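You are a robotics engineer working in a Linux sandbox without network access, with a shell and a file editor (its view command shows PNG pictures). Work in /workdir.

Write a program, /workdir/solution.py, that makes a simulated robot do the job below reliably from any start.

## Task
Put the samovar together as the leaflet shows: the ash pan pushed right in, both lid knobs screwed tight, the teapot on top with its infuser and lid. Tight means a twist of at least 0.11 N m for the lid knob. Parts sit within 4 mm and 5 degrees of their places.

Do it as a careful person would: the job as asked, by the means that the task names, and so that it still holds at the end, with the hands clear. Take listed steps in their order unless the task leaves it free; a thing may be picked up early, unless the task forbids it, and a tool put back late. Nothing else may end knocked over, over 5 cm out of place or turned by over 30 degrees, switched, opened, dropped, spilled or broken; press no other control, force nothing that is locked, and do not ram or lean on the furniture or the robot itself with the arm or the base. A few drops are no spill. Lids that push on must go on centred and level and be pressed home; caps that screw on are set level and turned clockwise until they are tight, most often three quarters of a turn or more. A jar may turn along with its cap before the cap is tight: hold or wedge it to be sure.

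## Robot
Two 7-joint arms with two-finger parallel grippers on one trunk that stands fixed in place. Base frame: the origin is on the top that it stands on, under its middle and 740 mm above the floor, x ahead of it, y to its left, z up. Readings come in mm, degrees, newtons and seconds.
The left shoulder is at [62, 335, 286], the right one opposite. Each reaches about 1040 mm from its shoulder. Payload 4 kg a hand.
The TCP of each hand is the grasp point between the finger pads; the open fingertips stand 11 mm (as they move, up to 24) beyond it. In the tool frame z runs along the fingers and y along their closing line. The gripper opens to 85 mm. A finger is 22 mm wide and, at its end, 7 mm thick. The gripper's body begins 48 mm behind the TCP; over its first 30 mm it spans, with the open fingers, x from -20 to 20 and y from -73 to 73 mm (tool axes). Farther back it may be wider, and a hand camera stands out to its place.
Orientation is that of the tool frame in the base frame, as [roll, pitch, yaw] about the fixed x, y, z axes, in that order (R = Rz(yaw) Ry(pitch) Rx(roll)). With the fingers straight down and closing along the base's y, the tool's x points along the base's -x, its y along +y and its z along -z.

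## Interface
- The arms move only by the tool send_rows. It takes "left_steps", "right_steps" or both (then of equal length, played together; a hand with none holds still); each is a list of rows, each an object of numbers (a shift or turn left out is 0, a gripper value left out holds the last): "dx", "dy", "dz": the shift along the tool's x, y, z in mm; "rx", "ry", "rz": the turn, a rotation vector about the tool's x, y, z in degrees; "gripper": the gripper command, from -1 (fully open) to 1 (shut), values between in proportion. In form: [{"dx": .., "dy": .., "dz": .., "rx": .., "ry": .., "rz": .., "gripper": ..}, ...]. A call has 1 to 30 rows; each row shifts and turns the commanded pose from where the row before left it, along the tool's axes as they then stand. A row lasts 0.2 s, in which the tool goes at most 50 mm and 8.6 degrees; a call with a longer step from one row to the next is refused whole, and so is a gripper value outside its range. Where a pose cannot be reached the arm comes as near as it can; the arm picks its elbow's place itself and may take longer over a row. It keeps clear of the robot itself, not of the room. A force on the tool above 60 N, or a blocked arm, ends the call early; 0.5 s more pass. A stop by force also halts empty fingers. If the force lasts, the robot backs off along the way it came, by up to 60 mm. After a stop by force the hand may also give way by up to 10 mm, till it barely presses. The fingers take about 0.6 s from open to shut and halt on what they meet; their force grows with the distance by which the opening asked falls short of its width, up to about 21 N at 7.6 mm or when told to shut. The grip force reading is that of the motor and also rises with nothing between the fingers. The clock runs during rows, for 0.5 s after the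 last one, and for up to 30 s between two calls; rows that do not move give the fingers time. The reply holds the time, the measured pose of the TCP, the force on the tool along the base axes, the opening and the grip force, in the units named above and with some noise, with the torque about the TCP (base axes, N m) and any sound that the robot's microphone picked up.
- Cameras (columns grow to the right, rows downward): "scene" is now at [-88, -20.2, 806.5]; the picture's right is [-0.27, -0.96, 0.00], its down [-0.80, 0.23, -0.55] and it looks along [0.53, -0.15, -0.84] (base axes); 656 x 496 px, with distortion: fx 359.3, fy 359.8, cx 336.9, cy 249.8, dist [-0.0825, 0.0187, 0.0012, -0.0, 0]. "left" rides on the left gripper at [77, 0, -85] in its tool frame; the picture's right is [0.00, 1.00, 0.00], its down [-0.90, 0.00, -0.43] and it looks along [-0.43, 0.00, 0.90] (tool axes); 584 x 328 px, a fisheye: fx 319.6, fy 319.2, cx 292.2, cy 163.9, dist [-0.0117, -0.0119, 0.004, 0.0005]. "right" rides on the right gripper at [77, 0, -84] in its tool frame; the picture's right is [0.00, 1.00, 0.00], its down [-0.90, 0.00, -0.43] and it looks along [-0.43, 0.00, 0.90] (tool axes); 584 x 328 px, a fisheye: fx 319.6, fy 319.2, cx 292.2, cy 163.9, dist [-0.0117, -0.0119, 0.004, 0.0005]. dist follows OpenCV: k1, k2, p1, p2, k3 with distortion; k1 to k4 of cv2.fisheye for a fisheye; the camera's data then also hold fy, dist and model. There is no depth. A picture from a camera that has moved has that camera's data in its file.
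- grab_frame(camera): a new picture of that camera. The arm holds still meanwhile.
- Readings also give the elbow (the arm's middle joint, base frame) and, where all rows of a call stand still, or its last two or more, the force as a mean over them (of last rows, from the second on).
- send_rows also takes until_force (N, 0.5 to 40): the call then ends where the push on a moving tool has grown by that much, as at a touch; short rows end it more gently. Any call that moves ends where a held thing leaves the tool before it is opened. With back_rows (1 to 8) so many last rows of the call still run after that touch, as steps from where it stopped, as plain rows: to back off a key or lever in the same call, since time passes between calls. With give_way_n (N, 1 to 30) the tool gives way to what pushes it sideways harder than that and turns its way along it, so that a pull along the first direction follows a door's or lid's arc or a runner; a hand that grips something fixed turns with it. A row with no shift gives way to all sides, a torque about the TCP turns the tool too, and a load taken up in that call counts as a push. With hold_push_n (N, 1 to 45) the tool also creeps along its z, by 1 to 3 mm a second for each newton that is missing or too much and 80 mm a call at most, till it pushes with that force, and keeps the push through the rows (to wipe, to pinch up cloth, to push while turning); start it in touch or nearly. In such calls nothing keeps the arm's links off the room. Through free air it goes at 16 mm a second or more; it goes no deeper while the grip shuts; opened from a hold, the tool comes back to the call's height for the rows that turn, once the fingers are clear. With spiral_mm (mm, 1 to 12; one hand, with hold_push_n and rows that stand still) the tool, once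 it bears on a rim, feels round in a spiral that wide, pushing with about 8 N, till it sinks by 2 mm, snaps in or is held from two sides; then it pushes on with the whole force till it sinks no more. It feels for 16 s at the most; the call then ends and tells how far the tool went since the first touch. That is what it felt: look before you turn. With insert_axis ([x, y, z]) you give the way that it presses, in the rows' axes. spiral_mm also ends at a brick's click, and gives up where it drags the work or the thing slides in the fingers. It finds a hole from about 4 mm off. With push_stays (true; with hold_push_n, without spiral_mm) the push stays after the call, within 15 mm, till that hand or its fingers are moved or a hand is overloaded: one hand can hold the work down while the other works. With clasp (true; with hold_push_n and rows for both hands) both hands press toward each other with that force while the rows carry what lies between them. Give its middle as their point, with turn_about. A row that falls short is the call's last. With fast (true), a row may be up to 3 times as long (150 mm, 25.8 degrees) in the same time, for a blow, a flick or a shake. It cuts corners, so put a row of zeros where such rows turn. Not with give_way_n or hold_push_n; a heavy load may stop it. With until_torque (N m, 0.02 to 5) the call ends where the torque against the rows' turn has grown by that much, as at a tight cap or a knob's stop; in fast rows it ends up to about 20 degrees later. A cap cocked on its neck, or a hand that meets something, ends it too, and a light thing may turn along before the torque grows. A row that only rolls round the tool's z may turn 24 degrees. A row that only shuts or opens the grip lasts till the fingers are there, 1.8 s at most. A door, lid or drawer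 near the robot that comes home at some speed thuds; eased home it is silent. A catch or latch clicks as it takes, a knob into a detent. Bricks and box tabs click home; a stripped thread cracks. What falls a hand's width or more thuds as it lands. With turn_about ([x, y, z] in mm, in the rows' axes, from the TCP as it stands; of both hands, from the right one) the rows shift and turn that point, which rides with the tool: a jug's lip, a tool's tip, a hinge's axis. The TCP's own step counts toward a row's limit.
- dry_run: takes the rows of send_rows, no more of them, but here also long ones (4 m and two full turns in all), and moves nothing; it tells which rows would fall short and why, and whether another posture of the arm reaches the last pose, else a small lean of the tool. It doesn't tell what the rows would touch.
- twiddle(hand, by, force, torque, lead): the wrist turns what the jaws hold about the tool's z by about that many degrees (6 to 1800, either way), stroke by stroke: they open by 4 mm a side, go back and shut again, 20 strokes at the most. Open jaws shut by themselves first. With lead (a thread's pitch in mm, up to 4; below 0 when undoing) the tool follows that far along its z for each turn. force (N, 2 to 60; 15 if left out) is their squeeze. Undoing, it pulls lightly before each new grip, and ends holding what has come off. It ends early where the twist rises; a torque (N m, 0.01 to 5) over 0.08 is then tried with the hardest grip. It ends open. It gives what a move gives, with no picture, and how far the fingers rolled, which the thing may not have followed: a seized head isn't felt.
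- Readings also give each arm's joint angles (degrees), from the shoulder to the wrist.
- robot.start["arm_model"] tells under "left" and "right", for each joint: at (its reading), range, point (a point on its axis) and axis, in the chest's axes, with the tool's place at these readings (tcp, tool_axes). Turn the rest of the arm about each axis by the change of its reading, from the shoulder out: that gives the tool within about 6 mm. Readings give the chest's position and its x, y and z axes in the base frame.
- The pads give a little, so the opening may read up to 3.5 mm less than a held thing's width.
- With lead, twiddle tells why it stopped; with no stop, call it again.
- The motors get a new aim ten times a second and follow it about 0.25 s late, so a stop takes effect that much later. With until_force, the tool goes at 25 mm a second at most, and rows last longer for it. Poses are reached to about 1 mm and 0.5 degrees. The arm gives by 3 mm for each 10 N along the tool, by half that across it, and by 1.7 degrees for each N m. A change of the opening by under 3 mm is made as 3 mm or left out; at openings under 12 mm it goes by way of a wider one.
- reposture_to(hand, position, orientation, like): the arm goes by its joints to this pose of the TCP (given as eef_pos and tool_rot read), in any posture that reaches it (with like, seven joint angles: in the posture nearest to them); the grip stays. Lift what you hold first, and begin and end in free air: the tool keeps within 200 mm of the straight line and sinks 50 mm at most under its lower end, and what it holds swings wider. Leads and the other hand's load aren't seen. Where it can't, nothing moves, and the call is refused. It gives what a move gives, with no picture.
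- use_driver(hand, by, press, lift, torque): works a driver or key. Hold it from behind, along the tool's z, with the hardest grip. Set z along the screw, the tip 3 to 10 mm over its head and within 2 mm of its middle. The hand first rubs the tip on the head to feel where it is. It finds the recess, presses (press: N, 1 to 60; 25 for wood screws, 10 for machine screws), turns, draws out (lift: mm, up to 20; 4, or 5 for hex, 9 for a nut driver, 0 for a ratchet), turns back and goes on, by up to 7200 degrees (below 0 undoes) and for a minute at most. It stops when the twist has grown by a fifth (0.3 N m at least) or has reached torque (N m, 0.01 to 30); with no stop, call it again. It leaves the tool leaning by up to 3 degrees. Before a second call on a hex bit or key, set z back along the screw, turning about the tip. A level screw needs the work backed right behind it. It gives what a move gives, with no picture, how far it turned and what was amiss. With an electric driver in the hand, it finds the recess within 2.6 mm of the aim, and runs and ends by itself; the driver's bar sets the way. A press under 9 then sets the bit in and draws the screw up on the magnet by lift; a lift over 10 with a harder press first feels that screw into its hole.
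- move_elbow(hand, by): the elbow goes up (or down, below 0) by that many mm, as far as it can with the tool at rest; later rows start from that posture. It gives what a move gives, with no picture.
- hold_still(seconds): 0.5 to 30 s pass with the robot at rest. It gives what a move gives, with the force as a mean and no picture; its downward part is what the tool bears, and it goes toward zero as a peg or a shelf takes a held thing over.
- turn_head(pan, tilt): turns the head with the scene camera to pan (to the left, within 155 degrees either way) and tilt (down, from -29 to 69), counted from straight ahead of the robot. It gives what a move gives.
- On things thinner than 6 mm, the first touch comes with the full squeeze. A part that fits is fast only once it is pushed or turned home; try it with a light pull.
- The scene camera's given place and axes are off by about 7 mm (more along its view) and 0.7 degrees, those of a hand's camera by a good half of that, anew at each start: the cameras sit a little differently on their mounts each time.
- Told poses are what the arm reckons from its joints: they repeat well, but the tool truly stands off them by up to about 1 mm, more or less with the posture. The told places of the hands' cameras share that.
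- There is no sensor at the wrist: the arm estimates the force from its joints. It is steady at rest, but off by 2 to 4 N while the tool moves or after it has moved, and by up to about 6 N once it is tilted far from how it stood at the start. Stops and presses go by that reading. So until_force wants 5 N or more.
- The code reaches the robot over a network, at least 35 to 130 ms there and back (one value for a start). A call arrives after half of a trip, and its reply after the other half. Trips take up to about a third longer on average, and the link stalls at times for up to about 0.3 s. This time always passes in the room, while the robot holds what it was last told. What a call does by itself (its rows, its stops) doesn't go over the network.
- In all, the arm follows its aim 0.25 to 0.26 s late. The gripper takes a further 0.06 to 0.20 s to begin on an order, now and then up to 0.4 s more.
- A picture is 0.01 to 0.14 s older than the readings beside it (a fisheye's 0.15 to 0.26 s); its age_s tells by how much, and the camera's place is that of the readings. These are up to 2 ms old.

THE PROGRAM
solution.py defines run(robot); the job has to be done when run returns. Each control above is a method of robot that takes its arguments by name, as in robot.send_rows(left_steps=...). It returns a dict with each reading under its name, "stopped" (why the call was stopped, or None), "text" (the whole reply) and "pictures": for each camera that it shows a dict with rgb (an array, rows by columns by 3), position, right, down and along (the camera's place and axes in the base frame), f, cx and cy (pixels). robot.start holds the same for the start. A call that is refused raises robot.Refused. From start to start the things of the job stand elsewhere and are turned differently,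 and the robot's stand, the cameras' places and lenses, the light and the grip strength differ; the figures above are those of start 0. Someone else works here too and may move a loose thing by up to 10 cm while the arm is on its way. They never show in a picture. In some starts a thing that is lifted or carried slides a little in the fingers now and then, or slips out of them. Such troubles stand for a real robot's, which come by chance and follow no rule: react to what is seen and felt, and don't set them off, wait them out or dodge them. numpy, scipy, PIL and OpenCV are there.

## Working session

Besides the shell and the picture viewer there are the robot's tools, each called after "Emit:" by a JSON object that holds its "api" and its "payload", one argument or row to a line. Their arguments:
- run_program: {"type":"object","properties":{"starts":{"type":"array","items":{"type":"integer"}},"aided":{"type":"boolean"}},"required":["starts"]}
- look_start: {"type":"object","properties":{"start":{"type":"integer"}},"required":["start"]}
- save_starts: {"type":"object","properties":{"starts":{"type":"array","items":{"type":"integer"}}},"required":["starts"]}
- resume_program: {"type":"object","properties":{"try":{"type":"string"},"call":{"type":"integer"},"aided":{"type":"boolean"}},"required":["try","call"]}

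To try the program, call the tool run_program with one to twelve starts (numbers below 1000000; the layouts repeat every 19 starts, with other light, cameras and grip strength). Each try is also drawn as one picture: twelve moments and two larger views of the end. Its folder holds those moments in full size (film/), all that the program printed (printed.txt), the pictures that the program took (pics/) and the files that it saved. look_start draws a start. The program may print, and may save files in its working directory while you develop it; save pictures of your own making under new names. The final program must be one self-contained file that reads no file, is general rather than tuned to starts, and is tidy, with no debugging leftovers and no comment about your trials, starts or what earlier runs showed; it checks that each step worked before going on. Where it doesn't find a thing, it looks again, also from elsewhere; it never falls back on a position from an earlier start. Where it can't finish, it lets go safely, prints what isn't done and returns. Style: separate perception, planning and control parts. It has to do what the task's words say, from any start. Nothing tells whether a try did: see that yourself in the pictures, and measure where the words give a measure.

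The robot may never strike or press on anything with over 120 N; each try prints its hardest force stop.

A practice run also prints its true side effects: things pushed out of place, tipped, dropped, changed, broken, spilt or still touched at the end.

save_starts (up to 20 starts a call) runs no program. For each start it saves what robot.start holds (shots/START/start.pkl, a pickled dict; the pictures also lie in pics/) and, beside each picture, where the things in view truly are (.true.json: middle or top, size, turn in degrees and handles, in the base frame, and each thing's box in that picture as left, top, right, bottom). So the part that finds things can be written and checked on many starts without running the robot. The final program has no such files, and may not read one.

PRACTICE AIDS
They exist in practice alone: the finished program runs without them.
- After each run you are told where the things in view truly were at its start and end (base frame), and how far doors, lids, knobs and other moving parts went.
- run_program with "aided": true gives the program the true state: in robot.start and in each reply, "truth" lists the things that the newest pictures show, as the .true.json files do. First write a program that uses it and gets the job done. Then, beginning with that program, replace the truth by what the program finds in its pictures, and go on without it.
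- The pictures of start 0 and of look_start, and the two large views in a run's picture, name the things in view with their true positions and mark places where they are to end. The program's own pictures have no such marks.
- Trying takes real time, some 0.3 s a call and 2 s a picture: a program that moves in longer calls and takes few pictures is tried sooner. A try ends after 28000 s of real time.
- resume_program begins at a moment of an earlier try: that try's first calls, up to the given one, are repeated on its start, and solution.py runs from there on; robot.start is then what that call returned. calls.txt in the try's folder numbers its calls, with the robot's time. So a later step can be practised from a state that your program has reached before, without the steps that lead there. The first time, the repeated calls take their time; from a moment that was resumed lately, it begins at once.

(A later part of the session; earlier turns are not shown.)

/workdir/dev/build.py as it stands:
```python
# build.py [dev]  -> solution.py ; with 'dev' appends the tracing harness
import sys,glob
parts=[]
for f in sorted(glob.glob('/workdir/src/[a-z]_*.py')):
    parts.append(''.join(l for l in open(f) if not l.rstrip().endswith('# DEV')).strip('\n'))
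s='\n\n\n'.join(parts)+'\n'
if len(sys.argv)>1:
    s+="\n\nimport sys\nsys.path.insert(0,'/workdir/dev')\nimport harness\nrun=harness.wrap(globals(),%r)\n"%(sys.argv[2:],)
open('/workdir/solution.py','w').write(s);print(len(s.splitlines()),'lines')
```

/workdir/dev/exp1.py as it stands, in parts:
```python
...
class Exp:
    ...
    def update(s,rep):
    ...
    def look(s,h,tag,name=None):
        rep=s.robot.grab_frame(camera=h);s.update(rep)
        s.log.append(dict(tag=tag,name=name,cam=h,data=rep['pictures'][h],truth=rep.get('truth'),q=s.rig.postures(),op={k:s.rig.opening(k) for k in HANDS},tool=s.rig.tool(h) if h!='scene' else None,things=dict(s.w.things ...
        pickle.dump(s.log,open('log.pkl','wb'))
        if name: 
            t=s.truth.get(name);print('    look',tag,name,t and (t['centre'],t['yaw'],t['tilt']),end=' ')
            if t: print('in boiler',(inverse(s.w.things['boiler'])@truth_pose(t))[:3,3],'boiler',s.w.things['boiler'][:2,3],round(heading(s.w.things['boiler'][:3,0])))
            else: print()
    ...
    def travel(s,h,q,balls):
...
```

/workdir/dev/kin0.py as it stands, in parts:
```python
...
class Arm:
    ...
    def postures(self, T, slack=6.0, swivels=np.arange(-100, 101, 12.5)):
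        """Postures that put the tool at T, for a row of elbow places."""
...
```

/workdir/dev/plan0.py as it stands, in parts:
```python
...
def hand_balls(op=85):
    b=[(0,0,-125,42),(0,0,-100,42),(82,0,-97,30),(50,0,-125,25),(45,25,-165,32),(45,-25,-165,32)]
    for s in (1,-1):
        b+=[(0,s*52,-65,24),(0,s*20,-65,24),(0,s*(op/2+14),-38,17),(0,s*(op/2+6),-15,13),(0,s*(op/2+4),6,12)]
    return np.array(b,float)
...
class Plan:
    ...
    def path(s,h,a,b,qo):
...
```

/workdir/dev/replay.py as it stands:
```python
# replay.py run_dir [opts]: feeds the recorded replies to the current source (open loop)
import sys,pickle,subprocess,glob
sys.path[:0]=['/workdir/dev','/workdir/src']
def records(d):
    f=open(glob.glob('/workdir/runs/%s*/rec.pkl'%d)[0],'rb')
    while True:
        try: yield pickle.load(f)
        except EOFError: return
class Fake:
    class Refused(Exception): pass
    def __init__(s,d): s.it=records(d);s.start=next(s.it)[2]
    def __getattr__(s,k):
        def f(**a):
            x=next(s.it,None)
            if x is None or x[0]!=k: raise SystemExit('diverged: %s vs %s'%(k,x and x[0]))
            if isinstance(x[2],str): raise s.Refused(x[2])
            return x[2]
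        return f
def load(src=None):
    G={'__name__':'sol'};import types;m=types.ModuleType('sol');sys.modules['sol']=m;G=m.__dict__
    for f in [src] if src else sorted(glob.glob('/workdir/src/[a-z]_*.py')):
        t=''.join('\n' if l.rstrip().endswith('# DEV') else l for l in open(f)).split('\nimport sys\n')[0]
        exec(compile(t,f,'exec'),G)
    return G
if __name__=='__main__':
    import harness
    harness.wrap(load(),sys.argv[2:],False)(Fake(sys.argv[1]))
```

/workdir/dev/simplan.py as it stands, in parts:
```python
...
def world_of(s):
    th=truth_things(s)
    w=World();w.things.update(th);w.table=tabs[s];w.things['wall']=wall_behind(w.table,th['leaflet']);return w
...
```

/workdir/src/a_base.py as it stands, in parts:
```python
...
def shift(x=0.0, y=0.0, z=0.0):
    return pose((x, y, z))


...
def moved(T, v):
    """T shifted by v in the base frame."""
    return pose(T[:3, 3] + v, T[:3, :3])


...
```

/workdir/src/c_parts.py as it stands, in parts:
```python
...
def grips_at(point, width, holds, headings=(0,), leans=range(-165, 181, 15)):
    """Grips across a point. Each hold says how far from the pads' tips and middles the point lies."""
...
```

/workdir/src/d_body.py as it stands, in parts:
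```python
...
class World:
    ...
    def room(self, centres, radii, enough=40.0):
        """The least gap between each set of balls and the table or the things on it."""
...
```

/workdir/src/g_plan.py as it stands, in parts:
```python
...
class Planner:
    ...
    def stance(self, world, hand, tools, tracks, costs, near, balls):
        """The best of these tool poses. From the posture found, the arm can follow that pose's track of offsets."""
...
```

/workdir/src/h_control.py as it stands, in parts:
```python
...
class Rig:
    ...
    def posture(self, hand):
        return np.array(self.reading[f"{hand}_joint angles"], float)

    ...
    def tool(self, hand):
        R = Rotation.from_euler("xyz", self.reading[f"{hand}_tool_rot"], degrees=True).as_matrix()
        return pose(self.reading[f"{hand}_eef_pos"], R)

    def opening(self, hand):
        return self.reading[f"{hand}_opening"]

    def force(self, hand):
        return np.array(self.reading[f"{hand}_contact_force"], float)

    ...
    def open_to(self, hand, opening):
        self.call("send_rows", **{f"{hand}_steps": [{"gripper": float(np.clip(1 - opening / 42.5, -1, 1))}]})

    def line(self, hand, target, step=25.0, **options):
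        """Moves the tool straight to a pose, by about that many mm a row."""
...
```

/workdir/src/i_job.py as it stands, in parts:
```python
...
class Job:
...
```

```bash
cd /workdir
cat > /tmp/v.py <<'EOF'
import sys;sys.path[:0]=['/workdir/dev','/workdir/src']
from replay import records
import cv2,numpy as np
ims=[]
for i,(k,a,r) in enumerate(records('012')):
    if k=='grab_frame' and i>24 and a['camera']!='scene': ims.append((i,r['pictures'][a['camera']]['rgb']))
print([i for i,_ in ims])
def z(im):
    c=im[40:250,150:430]
    return cv2.resize((255*(c[...,::-1]/255.)**.55).astype(np.uint8),None,fx=2.3,fy=2.3,interpolation=cv2.INTER_CUBIC)
L=[z(im) for _,im in ims];L+=[L[0]*0]*(-len(L)%3)
cv2.imwrite('/tmp/m.png',np.vstack([np.hstack(L[i:i+3]) for i in range(0,len(L),3)]))
EOF
python3 /tmp/v.py
```

```text
[28, 33, 39, 43, 52, 59, 64, 70, 74]
```

View /tmp/m.png

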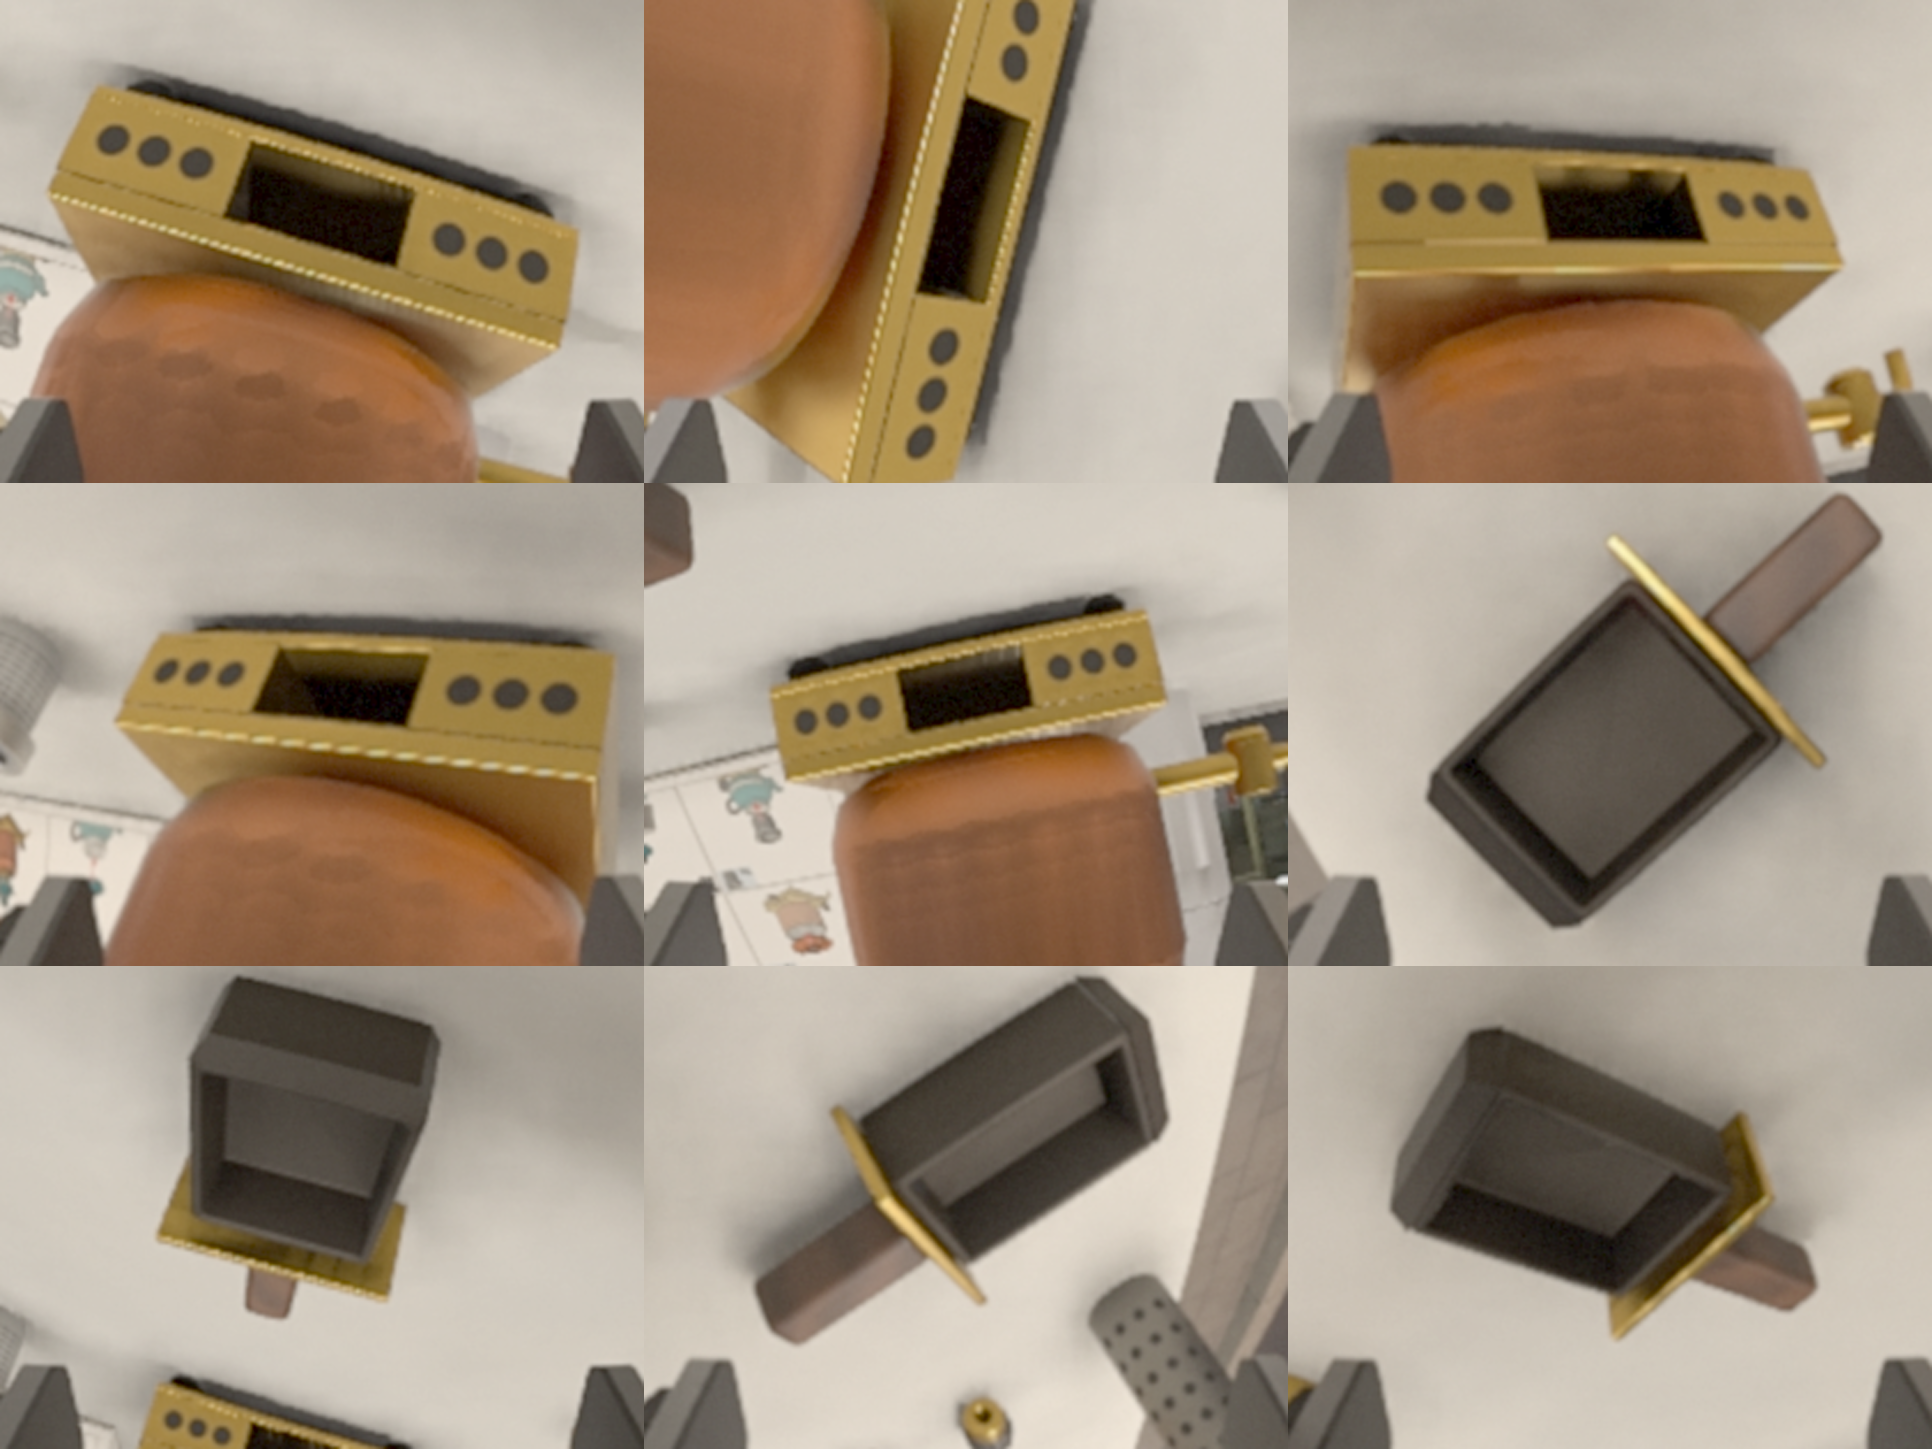

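```bash
cd /workdir && sed -n 92,100p runs/013_start2/calls.txt && cat > solution.py <<'EOF'
import numpy as np
from scipy.spatial.transform import Rotation
np.set_printoptions(suppress=True,precision=2,linewidth=200)
def run(robot):
    h='left';r=robot.start
    print([k for k in r if not k.startswith(('left','right'))])
    R=Rotation.from_euler('xyz',r[h+'_tool_rot'],degrees=True).as_matrix()
    B=Rotation.from_euler('z',32.5,degrees=True).as_matrix();p0=np.array(r[h+'_eef_pos'])
    def go(v,look=False):
        d=R.T@B@np.array(v,float)
        r=robot.send_rows(**{h+'_steps':[dict(dx=d[0],dy=d[1],dz=d[2]),{},{},{}]})
        s=''
        if look:
            t=robot.grab_frame(camera='scene')['truth']+robot.grab_frame(camera=h)['truth']
            s=str({x['name']:(x['centre'],x['yaw'],x['tilt']) for x in t if x['name'] in('samovar boiler','ash pan')})
        print((np.array(r[h+'_eef_pos'])-p0)@B,'F',np.array(r[h+'_contact_force'])@B,'M',np.array(r[h+'_wrist_torque'])@B,r.get('heard'),r['stopped'],s)
    go((0,0,0),True)
    for i in range(24): go((0,1,0),i%3==2)
    for i in range(8): go((0,5,0),i%2)
    for i in range(4): go((0,-3,0),True)
EOF
```

```text
92 200.3 s grab_frame
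93 202.2 s send_rows
94 202.3 s grab_frame
95 203.2 s send_rows
96 205.8 s send_rows
97 206.8 s send_rows
98 206.9 s grab_frame
99 207.9 s send_rows
100 209.3 s send_rows
```

Emit:
{"api": "resume_program", "payload": {
  "try": "013_start2",
  "call": 95,
  "aided": true
}}

```text
start 2: the program ran to its end; ended at 258 s after 71 calls; force stops 0; side effects: st ash pan is still touched; picture: runs/014_start2/film.png
truly, at the start (base frame, mm): samovar boiler middle [259.0, 102.0, 90.0], turned 33.0 degrees; ash pan middle [594.0, 43.0, 14.0], turned 97.0 degrees; tap handle middle [274.0, -309.0, 24.0], turned 130.0 degrees; charcoal insert middle [465.0, -7.0, 51.0], turned -38.0 degrees; boiler lid middle [108.0, -103.0, 16.0], turned 140.0 degrees; teapot ring middle [508.0, 295.0, 16.0], turned -137.0 degrees; enamel teapot middle [628.0, 424.0, 36.0], turned -148.0 degrees; tea infuser middle [664.0, 152.0, 26.0], turned -110.0 degrees; teapot lid middle [860.0, 164.0, 16.0], turned 142.0 degrees; lid knob middle [379.0, -256.0, 11.0], turned 162.0 degrees; lid knob middle [430.0, -156.0, 11.0], turned -173.0 degrees; small parts block middle [321.0, -212.0, 15.0], turned 39.0 degrees; samovar leaflet middle [379.0, 507.0, 133.0], turned 50.0 degrees
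truly, at the end (base frame, mm): samovar boiler middle [235.0, 138.0, 90.0], turned 33.0 degrees; ash pan middle [334.0, 65.0, 29.0], turned 33.0 degrees; tap handle middle [274.0, -309.0, 24.0], turned 130.0 degrees; charcoal insert middle [300.0, -74.0, 51.0], turned -53.0 degrees; boiler lid middle [108.0, -103.0, 16.0], turned 140.0 degrees; teapot ring middle [508.0, 295.0, 16.0], turned -137.0 degrees; enamel teapot middle [628.0, 424.0, 36.0], turned -148.0 degrees; tea infuser middle [664.0, 152.0, 26.0], turned -110.0 degrees; lid knob middle [379.0, -256.0, 11.0], turned 162.0 degrees; lid knob middle [430.0, -156.0, 11.0], turned -173.0 degrees; small parts block middle [321.0, -212.0, 15.0], turned 39.0 degrees
  0.3 ] M [-0.36 -0.61 -0.33] None None 
[-1.15 15.32  0.7 ] F [-2.43 -6.04  1.2 ] M [-0.24 -0.65 -0.39] None None {'samovar boiler': ([257.0, 105.0, 90.0], 33.0, 0), 'ash pan': ([355.0, 31.0, 31.0], 32.0, 1)}
[-1.   16.29  0.5 ] F [-1.22 -6.57  0.9 ] M [-0.32 -0.5  -0.34] None None 
[-0.94 17.32  0.3 ] F [-1.82 -7.14 -0.7 ] M [-0.09 -0.61 -0.18] None None 
[-1.06 17.87  0.6 ] F [-1.49 -8.3  -0.5 ] M [ 0.07 -0.59 -0.39] None None {'samovar boiler': ([255.0, 107.0, 90.0], 33.0, 0), 'ash pan': ([354.0, 33.0, 31.0], 32.0, 1)}
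[-1.06 17.87  0.7 ] F [-1.5  -9.24 -0.6 ] M [ 0.1  -0.72 -0.31] None None 
[-0.8  19.96  0.5 ] F [-0.95 -7.45  0.4 ] M [-0.06 -0.47 -0.02] None None 
[-0.83 20.09  0.7 ] F [-0.76 -9.    0.6 ] M [-0.07 -0.55 -0.05] None None {'samovar boiler': ([254.0, 109.0, 90.0], 33.0, 0), 'ash pan': ([353.0, 34.0, 31.0], 32.0, 2)}
[-0.99 26.36  0.  ] F [-0.92 -6.65  0.8 ] M [-0.26 -0.27 -0.06] None None 
[-1.09 32.35 -0.5 ] F [-1.13 -6.99 -1.  ] M [-0.12 -0.4  -0.31] None None {'samovar boiler': ([248.0, 119.0, 90.0], 33.0, 0), 'ash pan': ([346.0, 44.0, 30.0], 32.0, 1)}
[-0.81 36.32 -0.1 ] F [-1.18 -7.43 -1.1 ] M [-0.16 -0.4  -0.15] None None 
[-1.05 40.98 -0.2 ] F [-1.79 -5.97  1.1 ] M [-0.44 -0.55 -0.22] None None {'samovar boiler': ([243.0, 125.0, 90.0], 33.0, 0), 'ash pan': ([341.0, 52.0, 30.0], 32.0, 1)}
[-1.08 46.69  0.  ] F [-1.61 -5.5   0.  ] M [-0.39 -0.57 -0.04] None None 
[-0.81 51.03 -0.3 ] F [-1.44 -6.91  0.2 ] M [-0.28 -0.5  -0.01] None None {'samovar boiler': ([238.0, 133.0, 90.0], 33.0, 0), 'ash pan': ([336.0, 60.0, 30.0], 32.0, 1)}
[-0.81 56.24 -0.1 ] F [-2.36 -6.68 -1.6 ] M [-0.39 -0.35 -0.24] None None 
[-0.68 60.91 -0.1 ] F [-2.53 -7.88  0.1 ] M [-0.15 -0.69 -0.18] None None {'samovar boiler': ([233.0, 141.0, 90.0], 33.0, 0), 'ash pan': ([331.0, 68.0, 30.0], 32.0, 1)}
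[-0.65 60.77 -0.6 ] F [-2.35 -3.13 -0.4 ] M [-0.26 -0.49 -0.07] None None {'samovar boiler': ([233.0, 141.0, 90.0], 33.0, 0), 'ash pan': ([331.0, 68.0, 30.0], 32.0, 1)}
[-0.59 60.49 -1.7 ] F [-1.45  2.94  1.7 ] M [-0.09 -0.5   0.17] None None {'samovar boiler': ([233.0, 141.0, 90.0], 33.0, 0), 'ash pan': ([331.0, 68.0, 29.0], 32.0, 0)}
[-0.2  60.36 -2.5 ] F [-1.74  4.9   0.1 ] M [ 0.29 -0.57  0.25] None None {'samovar boiler': ([233.0, 141.0, 90.0], 33.0, 0), 'ash pan': ([331.0, 68.0, 29.0], 33.0, 0)}
[-0.02 56.92 -2.6 ] F [-2.64  5.72  1.6 ] M [ 0.17 -0.37  0.07] None None {'samovar boiler': ([235.0, 138.0, 90.0], 33.0, 0), 'ash pan': ([334.0, 65.0, 29.0], 33.0, 1)}
```

```bash
cd /workdir && cut -c1-220 runs/014_start2/printed.txt | head -20; ls runs/014_start2/ runs/014_start2/pics | head -50
```

```text
['stopped', 'text', 'time_s', 'chest position', 'chest axes', 'head pan, tilt', 'truth', 'pictures', 'arm_model']
[-0.03  0.14 -0.5 ] F [-1.75  0.05 -1.3 ] M [-0.12 -0.45 -0.18] None None {'samovar boiler': ([259.0, 102.0, 90.0], 33.0, 0), 'ash pan': ([364.0, 18.0, 30.0], 32.0, 0)}
[-0.34  1.52 -0.7 ] F [-0.98  0.51 -0.8 ] M [-0.07 -0.36 -0.07] None None 
[ 0.12  2.42 -1.1 ] F [-1.66 -0.37 -0.4 ] M [ 0.04 -0.45 -0.11] None None 
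[-0.41  3.82 -1.5 ] F [-2.43 -0.47 -1.1 ] M [-0.02 -0.52 -0.07] None None {'samovar boiler': ([259.0, 102.0, 90.0], 33.0, 0), 'ash pan': ([362.0, 21.0, 30.0], 32.0, 0)}
[-0.1   4.69 -1.4 ] F [-2.82  0.97 -1.5 ] M [-0.29 -0.69 -0.13] None None 
[-0.34  5.79 -1.3 ] F [-1.44 -0.03  0.  ] M [-0.25 -0.48 -0.13] None None 
[-0.09  6.93 -1.1 ] F [-1.22 -0.05 -1.1 ] M [-0.18 -0.43 -0.08] None None {'samovar boiler': ([259.0, 102.0, 90.0], 33.0, 0), 'ash pan': ([360.0, 24.0, 30.0], 32.0, 0)}
[-0.36  8.18 -1.4 ] F [-1.97  0.07  0.3 ] M [-0.2  -0.6  -0.13] None None 
[-0.45  8.23 -1.4 ] F [-2.06  0.12  0.3 ] M [-0.19 -0.6  -0.11] None None 
[-0.19  9.37 -1.5 ] F [-1.85 -1.79 -0.5 ] M [ 0.14 -0.45 -0.04] None None {'samovar boiler': ([259.0, 102.0, 90.0], 33.0, 0), 'ash pan': ([359.0, 26.0, 30.0], 32.0, 0)}
[-0.1  10.26 -1.6 ] F [-0.02 -1.89 -0.2 ] M [-0.05 -0.44 -0.14] None None 
[-0.36 10.42 -1.1 ] F [-1.22 -2.66 -2.3 ] M [-0.21 -0.63 -0.28] None None 
[-0.39 10.56 -1.1 ] F [-1.5  -4.03 -1.5 ] M [-0.18 -0.64 -0.25] None None {'samovar boiler': ([259.0, 102.0, 90.0], 33.0, 0), 'ash pan': ([358.0, 27.0, 30.0], 32.0, 1)}
[-0.47 10.62 -0.8 ] F [-1.88 -5.56 -1.9 ] M [-0.21 -0.54 -0.23] None None 
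[-0.76 11.27 -0.2 ] F [-0.76 -7.7  -1.4 ] M [-0.17 -0.53 -0.28] None None 
[-0.72 12.08 -0.2 ] F [-0.94 -8.18  0.  ] M [-0.26 -0.37 -0.28] None None {'samovar boiler': ([259.0, 103.0, 90.0], 33.0, 0), 'ash pan': ([357.0, 28.0, 30.0], 32.0, 1)}
[-0.75 13.16  0.2 ] F [-0.21 -8.52  0.2 ] M [-0.14 -0.39 -0.29] None None 
[-1.08 14.68  0.7 ] F [-1.42 -6.33  0.3 ] M [-0.36 -0.61 -0.33] None None 
[-1.15 15.32  0.7 ] F [-2.43 -6.04  1.2 ] M [-0.24 -0.65 -0.39] None None {'samovar boiler': ([257.0, 105.0, 90.0], 33.0, 0), 'ash pan': ([355.0, 31.0, 31.0], 32.0, 1)}
runs/014_start2/:
calls.txt
film
film.png
pics
printed.txt
solution.py

runs/014_start2/pics:
118_scene.json
118_scene.png
119_left.json
119_left.png
123_scene.json
123_scene.png
124_left.json
124_left.png
128_scene.json
128_scene.png
129_left.json
129_left.png
133_scene.json
133_scene.png
134_left.json
134_left.png
138_scene.json
138_scene.png
139_left.json
139_left.png
143_scene.json
143_scene.png
144_left.json
144_left.png
148_scene.json
148_scene.png
149_left.json
149_left.png
153_scene.json
153_scene.png
154_left.json
154_left.png
158_scene.json
158_scene.png
159_left.json
159_left.png
162_scene.json
162_scene.png
163_left.json
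163_left.png
166_scene.json
```

View /workdir/runs/014_start2/film.png

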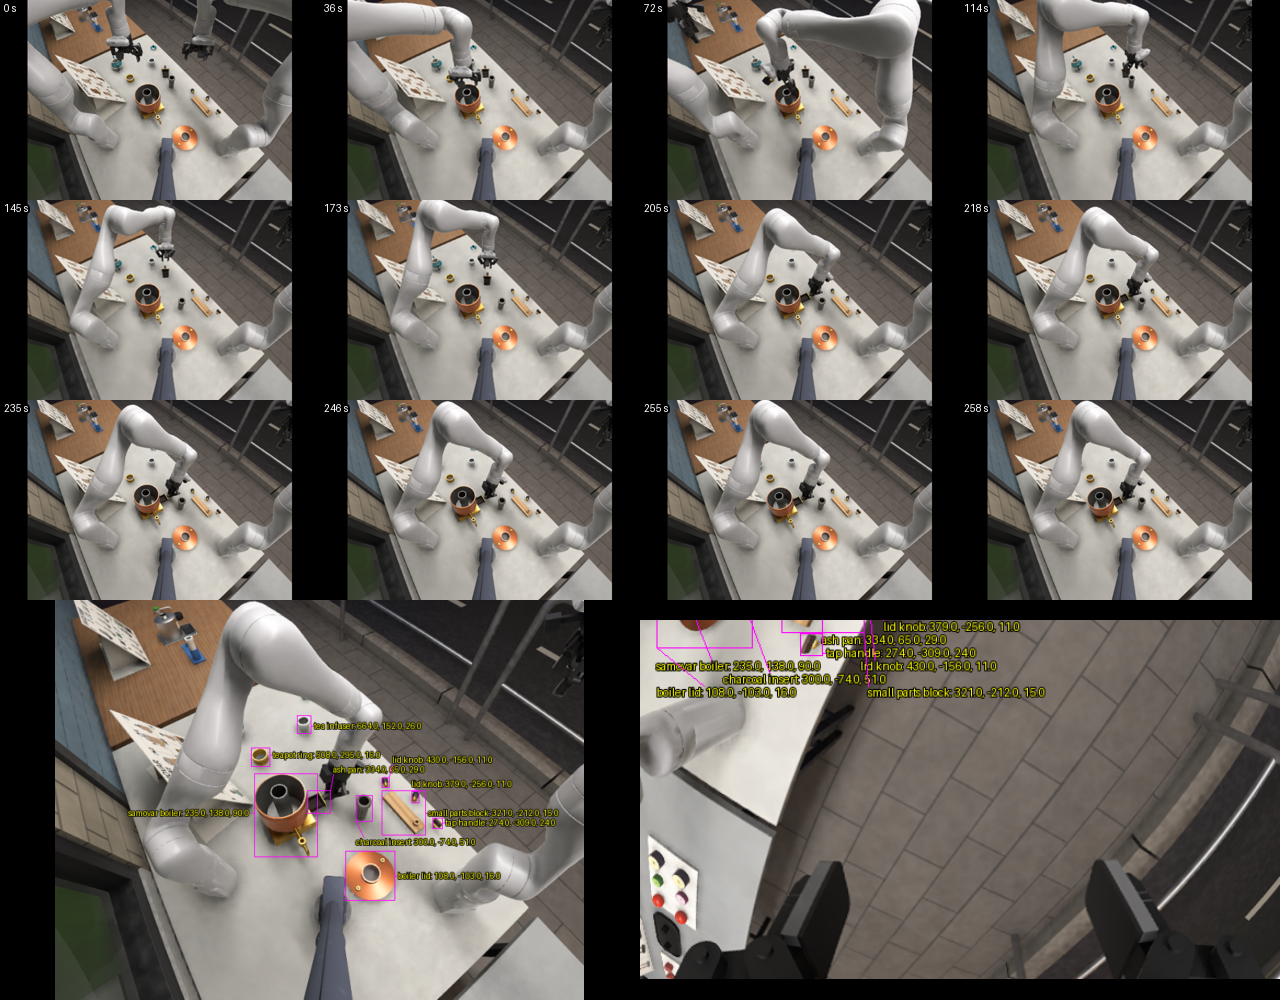

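```bash
cd /workdir
cat dev/simplan.py dev/tw.py
```

```text
from tw import *
from e_camera import *
np.set_printoptions(suppress=True,linewidth=200)
tabs=pickle.load(open('/workdir/dev/tables.pkl','rb'))
def world_of(s):
    th=truth_things(s)
    w=World();w.things.update(th);w.table=tabs[s];w.things['wall']=wall_behind(w.table,th['leaflet']);return w
def sim(s,w=None,verbose=True):
    st=pickle.load(open(f'/workdir/shots/{s}/start.pkl','rb'));A=arms_of(st)
    w=w or world_of(s);P=Planner(A);q={h:np.array(st[h+'_joint angles']) for h in HANDS}
    P.choose_parks(w,q);print('==',s,'parks',P.parks['left'][0],P.parks['right'][0]);q=dict(P.parks);tot=0;bad=0
    for seat in SEATS:
        if seat.name not in w.things: continue
        goal=w.things['boiler']@pose(seat.place)
        for k in range(5):
            t0=time.time();name=seat.name
            t=P.next_transfer(w,name,goal,seat,q)
            if t is None:
                r=P.make_way(w,name,goal,seat,q)
                if r is None: print('  NO PLAN',name,round(time.time()-t0,1));bad+=1;break
                t=r;name=t.name
            t1=time.time();h=t.hand;o=other(h)
            r0=P.route(w,o,q[o],P.parks[o],hand_balls(85),q[h]) if np.abs(q[o]-P.parks[o]).max()>1 else [q[o]]
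            tt=0 if r0 is None else np.abs(np.diff([q[o],*r0],axis=0)).max(1).sum()
            q[o]=P.parks[o]
            r1=P.route(w,h,q[h],t.pick.q,hand_balls(t.grip.spread))
            w2=w.changed(**{name:None})
            r2=P.route(w2,h,t.pick.end,t.place.q,np.vstack([hand_balls(t.grip.width),load_balls(kind_of(name),inverse(t.grip.T))]))
            L=[None if r is None else (len(r),int(np.abs(np.diff([a,*r],axis=0)).max(1).sum())) for a,r in ((q[h],r1),(t.pick.end,r2))]
            tot+=tt+sum(l[1] for l in L if l);fail=r0 is None or None in L
            w.things[name]=t.place.T@inverse(t.grip.T);q[h]=t.place.end;bad+=fail
            if verbose or fail or t.cost>80 or t1-t0>6 or (not t.seated and 'knob' not in name): print('  %-8s %-5s %s lean %4d cost %3d (%2d %2d) %s  plan %.1f route %.1f'%(name,h,'seat' if t.seated else str(w.middle(name).round()),t.grip.lean,t.cost,t.pick.cost,t.place.cost,L,t1-t0,time.time()-t1),t.pick.q.round(),t.place.q.round(),'ROUTEFAIL' if fail else '')
            if t.seated: break
        w.fitted.append(seat.name)
    print('  joint travel time',round(tot/15),'bad',bad)
if __name__=='__main__':
    for s in map(int,sys.argv[2:]): sim(s,verbose=sys.argv[1]=='v')
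# truth world for planner tests
import sys,json,pickle,time
sys.path[:0]=['/workdir/src','/workdir/dev']
from g_plan import *
NAMES={'samovar boiler':'boiler','ash pan':'pan','tap handle':'handle','charcoal insert':'insert','boiler lid':'lid','teapot ring':'ring','enamel teapot':'teapot','tea infuser':'infuser','teapot lid':'potlid','lid knob':'knob','small parts block':'block','samovar leaflet':'leaflet'}
def truth_pose(t):
    k=NAMES[t['name']]
    R=rotation(Z,t['yaw'])@rotation(X,t['tilt'])
    return pose(np.array(t['centre'])-R@SHAPES[k].centre,R)
def truth_things(s):
    th={}
    for c in ('scene','left','right'):
        for t in json.load(open(f'/workdir/shots/{s}/pics/000_{c}.true.json'))['things']:
            th[t['name'],tuple(t['centre'])]=t
    out={};n=0
    for t in th.values():
        k=NAMES[t['name']]
        if k=='knob': n+=1;k+=' %d'%n
        out[k]=truth_pose(t)
    return out
def arms_of(st):
    ch=pose(st['chest position'],np.array(st['chest axes']).T)
    return {h:Arm(st['arm_model'][h],ch) for h in HANDS}
```

```bash
cd /workdir && cat > dev/x_brace.py <<'EOF'
def _assemble(self):
    import simplan
    w0=simplan.world_of(2);w=self.watcher.world;rig=self.rig;robot=rig.robot
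    w.things.update(w0.things);w.table=w0.table;w.things['insert']=shift(300,-74,0);del w.things['pan']
    self.planner.parks=rig.postures()
    Bo=w.things['boiler'];self.hand='right'
    grip=grips_at((0,0,168),44.6,[(10,0)],(0,180),[0])[::2]
    tools=[Bo@g.T for g in grip]
    st=self.planner.stance(w,'right',tools,[[75*Z,0*Z]]*2,[0,0],rig.posture('right'),np.empty((0,4)))
    P(st.q,st.cost,self.planner.room(w,'right',st.q[None],hand_balls(60)))
    rig.open_to('right',60);self.travel(st.q);self.look();rig.line('right',st.T,5,until_force=8);rig.open_to('right',0);P(rig.opening('right'),rig.force('right'))
    for i in range(8):
        rig.line('right',moved(rig.aims['right'],-1.5*Z));P(rig.tool('right')[:3,3],rig.force('right'))
        if rig.force('right')[2]>24: break
    self.look()
    h='left';R=rig.tool(h)[:3,:3];B=Bo[:3,:3];p0=rig.tool(h)[:3,3];p1=rig.tool('right')[:3,3]
    def go(v,look=False):
        d=R.T@B@np.array(v,float)
        r=robot.send_rows(**{h+'_steps':[dict(dx=d[0],dy=d[1],dz=d[2]),{},{},{}]})
        s=''
        if look:
            t={x['name']:x for x in robot.grab_frame(camera='scene')['truth']+robot.grab_frame(camera=h)['truth']};b,p=t['samovar boiler'],t['ash pan']
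            s=(b['centre'],b['yaw'],b['tilt'],(np.array(p['centre'])-b['centre'])@B,p['yaw'],p['tilt'])
        print((np.array(r[h+'_eef_pos'])-p0)@B,'F',np.array(r[h+'_contact_force'])@B,'R',(np.array(r['right_eef_pos'])-p1)@B,np.array(r['right_contact_force'])@B,r.get('heard'),r['stopped'],*s)
        return abs((np.array(r[h+'_contact_force'])@B)[1])>45
    go((0,0,0),True)
    for i in range(40):
        if go((0,2.5,0),i%2): break
    for i in range(4): go((0,-3,0),True)
Job.assemble=_assemble
EOF
python3 dev/build.py dev /workdir/dev/x_brace.py
```

```text
2164 lines
```

Emit:
{"api": "resume_program", "payload": {
  "try": "013_start2",
  "call": 95,
  "aided": true
}}

```text
start 2: the program ran to its end; ended at 203 s after 0 calls; force stops 0; side effects: st ash pan is still touched; picture: runs/015_start2/film.png
truly, at the start (base frame, mm): samovar boiler middle [259.0, 102.0, 90.0], turned 33.0 degrees; ash pan middle [594.0, 43.0, 14.0], turned 97.0 degrees; tap handle middle [274.0, -309.0, 24.0], turned 130.0 degrees; charcoal insert middle [465.0, -7.0, 51.0], turned -38.0 degrees; boiler lid middle [108.0, -103.0, 16.0], turned 140.0 degrees; teapot ring middle [508.0, 295.0, 16.0], turned -137.0 degrees; enamel teapot middle [628.0, 424.0, 36.0], turned -148.0 degrees; tea infuser middle [664.0, 152.0, 26.0], turned -110.0 degrees; teapot lid middle [860.0, 164.0, 16.0], turned 142.0 degrees; lid knob middle [379.0, -256.0, 11.0], turned 162.0 degrees; lid knob middle [430.0, -156.0, 11.0], turned -173.0 degrees; small parts block middle [321.0, -212.0, 15.0], turned 39.0 degrees; samovar leaflet middle [379.0, 507.0, 133.0], turned 50.0 degrees
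truly, at the end (base frame, mm): samovar boiler middle [259.0, 102.0, 90.0], turned 33.0 degrees; ash pan middle [364.0, 18.0, 31.0], turned 32.0 degrees; tap handle middle [274.0, -309.0, 24.0], turned 130.0 degrees; charcoal insert middle [300.0, -74.0, 51.0], turned -53.0 degrees; boiler lid middle [108.0, -103.0, 16.0], turned 140.0 degrees; teapot ring middle [508.0, 295.0, 16.0], turned -137.0 degrees; enamel teapot middle [628.0, 424.0, 36.0], turned -148.0 degrees; tea infuser middle [664.0, 152.0, 26.0], turned -110.0 degrees; lid knob middle [379.0, -256.0, 11.0], turned 162.0 degrees; lid knob middle [430.0, -156.0, 11.0], turned -173.0 degrees; small parts block middle [321.0, -212.0, 15.0], turned 39.0 degrees
Traceback (most recent call last):
  File "/workdir/dev/harness.py", line 82, in run
    try: run0(S['rec'])
         ~~~~^^^^^^^^^^
  File "solution.py", line 2154, in run
    job.assemble()
    ~~~~~~~~~~~~^^
  File "<string>", line 10, in _assemble
AttributeError: 'NoneType' object has no attribute 'q'
[0 t203 c0] END real 0 s
```

```bash
cd /workdir && cut -c1-220 runs/015_start2/printed.txt | head -70
```

```text
Traceback (most recent call last):
  File "/workdir/dev/harness.py", line 82, in run
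    try: run0(S['rec'])
         ~~~~^^^^^^^^^^
  File "solution.py", line 2154, in run
    job.assemble()
    ~~~~~~~~~~~~^^
  File "<string>", line 10, in _assemble
AttributeError: 'NoneType' object has no attribute 'q'
[0 t203 c0] END real 0 s
```

```bash
cd /workdir && grep -n "^\[2\(09\|11\) " runs/013_start2/printed.txt | cut -c1-200; sed -i "s/'right'/'RR'/g; s/'left'/'right'/g; s/'RR'/'left'/g; s/right_eef/left_eef/; s/right_contact/left_contact/" dev/x_brace.py && sed -i "s/^    Bo=w.things\['boiler'\];/    t=[x for x in robot.grab_frame(camera='scene')['truth'] if x['name']=='samovar boiler'][0];Bo=w.things['boiler']=simplan.truth_pose(t);/" dev/x_brace.py && python3 dev/build.py dev /workdir/dev/x_brace.py
```

```text
91:[209 t333 c71]   in fingers pan [ 0.97 -0.63 -1.08 -0.27 -0.81  0.13] px 0.82 0.96/0.79/0.98 op 14.0 <pan est-true [ 0.1 -0.3 -0.1] yaw 0.3 tilt 0.2/0>
92:[209 t333 c71]   samovar moved [-1.34  0.16  0.38] 0.17/0.93/0.87 <boiler est-true [-1.1 -1.6  0. ] yaw 0.6 tilt 0.0/0>
93:[211 t337 c71]     send right at [396.6 -38.8  43.8] err [ 4.8 -6.7 -0.3] F [ 1.8  0.1 -0.5] op 14.0  stopped in row 10 (right hand): the force on the tool changed by as mu 
2164 lines
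```

Emit:
{"api": "resume_program", "payload": {
  "try": "013_start2",
  "call": 210,
  "aided": true
}}

```text
start 2: the program ran to its end; ended at 421 s after 111 calls; force stops 0; side effects: st boiler is still touched; st ash pan is still touched; picture: runs/016_start2/film.png
truly, at the start (base frame, mm): samovar boiler middle [259.0, 102.0, 90.0], turned 33.0 degrees; ash pan middle [594.0, 43.0, 14.0], turned 97.0 degrees; tap handle middle [274.0, -309.0, 24.0], turned 130.0 degrees; charcoal insert middle [465.0, -7.0, 51.0], turned -38.0 degrees; boiler lid middle [108.0, -103.0, 16.0], turned 140.0 degrees; teapot ring middle [508.0, 295.0, 16.0], turned -137.0 degrees; enamel teapot middle [628.0, 424.0, 36.0], turned -148.0 degrees; tea infuser middle [664.0, 152.0, 26.0], turned -110.0 degrees; teapot lid middle [860.0, 164.0, 16.0], turned 142.0 degrees; lid knob middle [379.0, -256.0, 11.0], turned 162.0 degrees; lid knob middle [430.0, -156.0, 11.0], turned -173.0 degrees; small parts block middle [321.0, -212.0, 15.0], turned 39.0 degrees; samovar leaflet middle [379.0, 507.0, 133.0], turned 50.0 degrees
truly, at the end (base frame, mm): samovar boiler middle [267.0, 89.0, 90.0], turned 32.0 degrees; ash pan middle [335.0, 61.0, 30.0], turned 32.0 degrees; tap handle middle [274.0, -309.0, 24.0], turned 130.0 degrees; charcoal insert middle [300.0, -74.0, 51.0], turned -53.0 degrees; boiler lid middle [108.0, -103.0, 16.0], turned 140.0 degrees; teapot ring middle [508.0, 295.0, 16.0], turned -137.0 degrees; enamel teapot middle [628.0, 424.0, 36.0], turned -148.0 degrees; tea infuser middle [664.0, 152.0, 26.0], turned -110.0 degrees; teapot lid middle [860.0, 164.0, 16.0], turned 142.0 degrees; lid knob middle [379.0,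 -256.0, 11.0], turned 162.0 degrees; lid knob middle [430.0, -156.0, 11.0], turned -173.0 degrees; small parts block middle [321.0, -212.0, 15.0], turned 39.0 degrees; samovar leaflet middle [379.0, 507.0, 133.0], turned 50.0 degrees
0 0 [ 42.62 -71.44 -60.  ] 32.0 1
[ 1.35 59.53  1.1 ] F [  1.92 -12.4    1.4 ] R [-0.12  3.02 -2.8 ] [0.2  3.53 9.3 ] None None
[ 1.41 63.03  0.9 ] F [  1.9  -12.62   1.7 ] R [-0.12  3.02 -2.9 ] [ 0.25  3.61 10.2 ] None None [270.0, 84.0, 90.0] 32.0 0 [ 42.72 -65.61 -60.  ] 32.0 1
[ 1.23 65.38  0.9 ] F [  2.08 -13.09   1.9 ] R [-0.12  3.02 -2.9 ] [0.49 3.23 9.1 ] None None
[ 1.47 67.83  1.  ] F [  1.74 -12.88   1.5 ] R [-0.12  3.02 -2.9 ] [0.38 3.06 8.4 ] None None [270.0, 84.0, 90.0] 32.0 0 [ 42.3  -60.63 -60.  ] 32.0 1
[ 1.53 69.44  0.8 ] F [  2.  -13.4   0.7] R [ 0.11  3.94 -3.3 ] [-1.39  5.7  11.6 ] None None
[ 1.68 71.    0.6 ] F [  1.51 -16.27   1.1 ] R [-0.27  5.24 -3.7 ] [-0.12  7.74 10.6 ] None None [268.0, 86.0, 90.0] 32.0 0 [ 43.68 -60.31 -60.  ] 32.0 1
[ 1.87 72.06  0.7 ] F [  1.27 -17.78   0.6 ] R [-0.32  6.09 -4.  ] [-0.05  8.41  8.4 ] None None
[ 2.16 73.65  0.4 ] F [  1.3  -21.33   1.2 ] R [-0.07  7.24 -4.3 ] [ 1.08 10.41 11.4 ] None None [267.0, 88.0, 90.0] 32.0 0 [ 43.68 -60.31 -60.  ] 32.0 0
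[ 2.3  75.21  0.  ] F [  0.93 -22.28   1.3 ] R [-0.4   8.03 -4.6 ] [ 0.87 12.9  12.2 ] None None
[ 2.21 76.56  0.  ] F [  0.66 -22.34   0.  ] R [-0.44  8.17 -4.7 ] [ 0.89 13.12 10.4 ] None None [267.0, 89.0, 90.0] 33.0 0 [ 43.68 -60.31 -60.  ] 33.0 0
[ 2.11 80.75  0.2 ] F [  2.43 -19.32  -0.3 ] R [-0.41  8.4  -4.8 ] [ 0.5  14.19 12.3 ] None None
[ 2.   81.89  0.2 ] F [  1.18 -22.08   0.4 ] R [-0.5   8.45 -4.8 ] [ 0.47 14.33 12.8 ] None None [267.0, 89.0, 90.0] 33.0 0 [ 42.83 -59.78 -60.  ] 33.0 0
[ 2.18 85.19  0.3 ] F [  2.01 -20.95   0.6 ] R [-0.48  8.67 -4.9 ] [ 0.34 13.94 10.5 ] None None
[ 2.15 86.86  0.1 ] F [  1.28 -22.85   0.8 ] R [-0.46  8.89 -5.  ] [ 0.23 14.71 10.8 ] None None [267.0, 89.0, 90.0] 33.0 0 [ 42.83 -59.78 -60.  ] 33.0 0
[ 2.12 86.99  0.1 ] F [  1.79 -19.4   -0.1 ] R [-0.46  8.89 -5.1 ] [-0.13 14.7  10.5 ] None None [267.0, 89.0, 90.0] 33.0 0 [ 42.83 -59.78 -60.  ] 33.0 0
[ 2.18 87.08  0.1 ] F [  4.11 -14.36  -1.1 ] R [-0.46  8.89 -5.1 ] [ 0.52 14.42 10.9 ] None None [267.0, 89.0, 90.0] 33.0 0 [ 42.83 -59.78 -60.  ] 33.0 0
[ 2.12 86.99  0.  ] F [ 5.29 -9.08 -2.5 ] R [-0.39  8.62 -5.  ] [-0.02 13.93 12.2 ] None None [267.0, 89.0, 90.0] 33.0 0 [ 42.83 -59.78 -60.  ] 33.0 0
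[ 1.91 86.66  0.  ] F [ 6.04 -6.37 -2.8 ] R [-0.47  8.31 -5.1 ] [ 0.45 13.75 11.3 ] None None [267.0, 89.0, 90.0] 32.0 0 [ 42.83 -59.78 -60.  ] 32.0 0
Not done: pan, handle, insert, lid, knob 1, knob 2, ring, teapot, infuser, potlid
[111 t353 c1] END real 272 s
```

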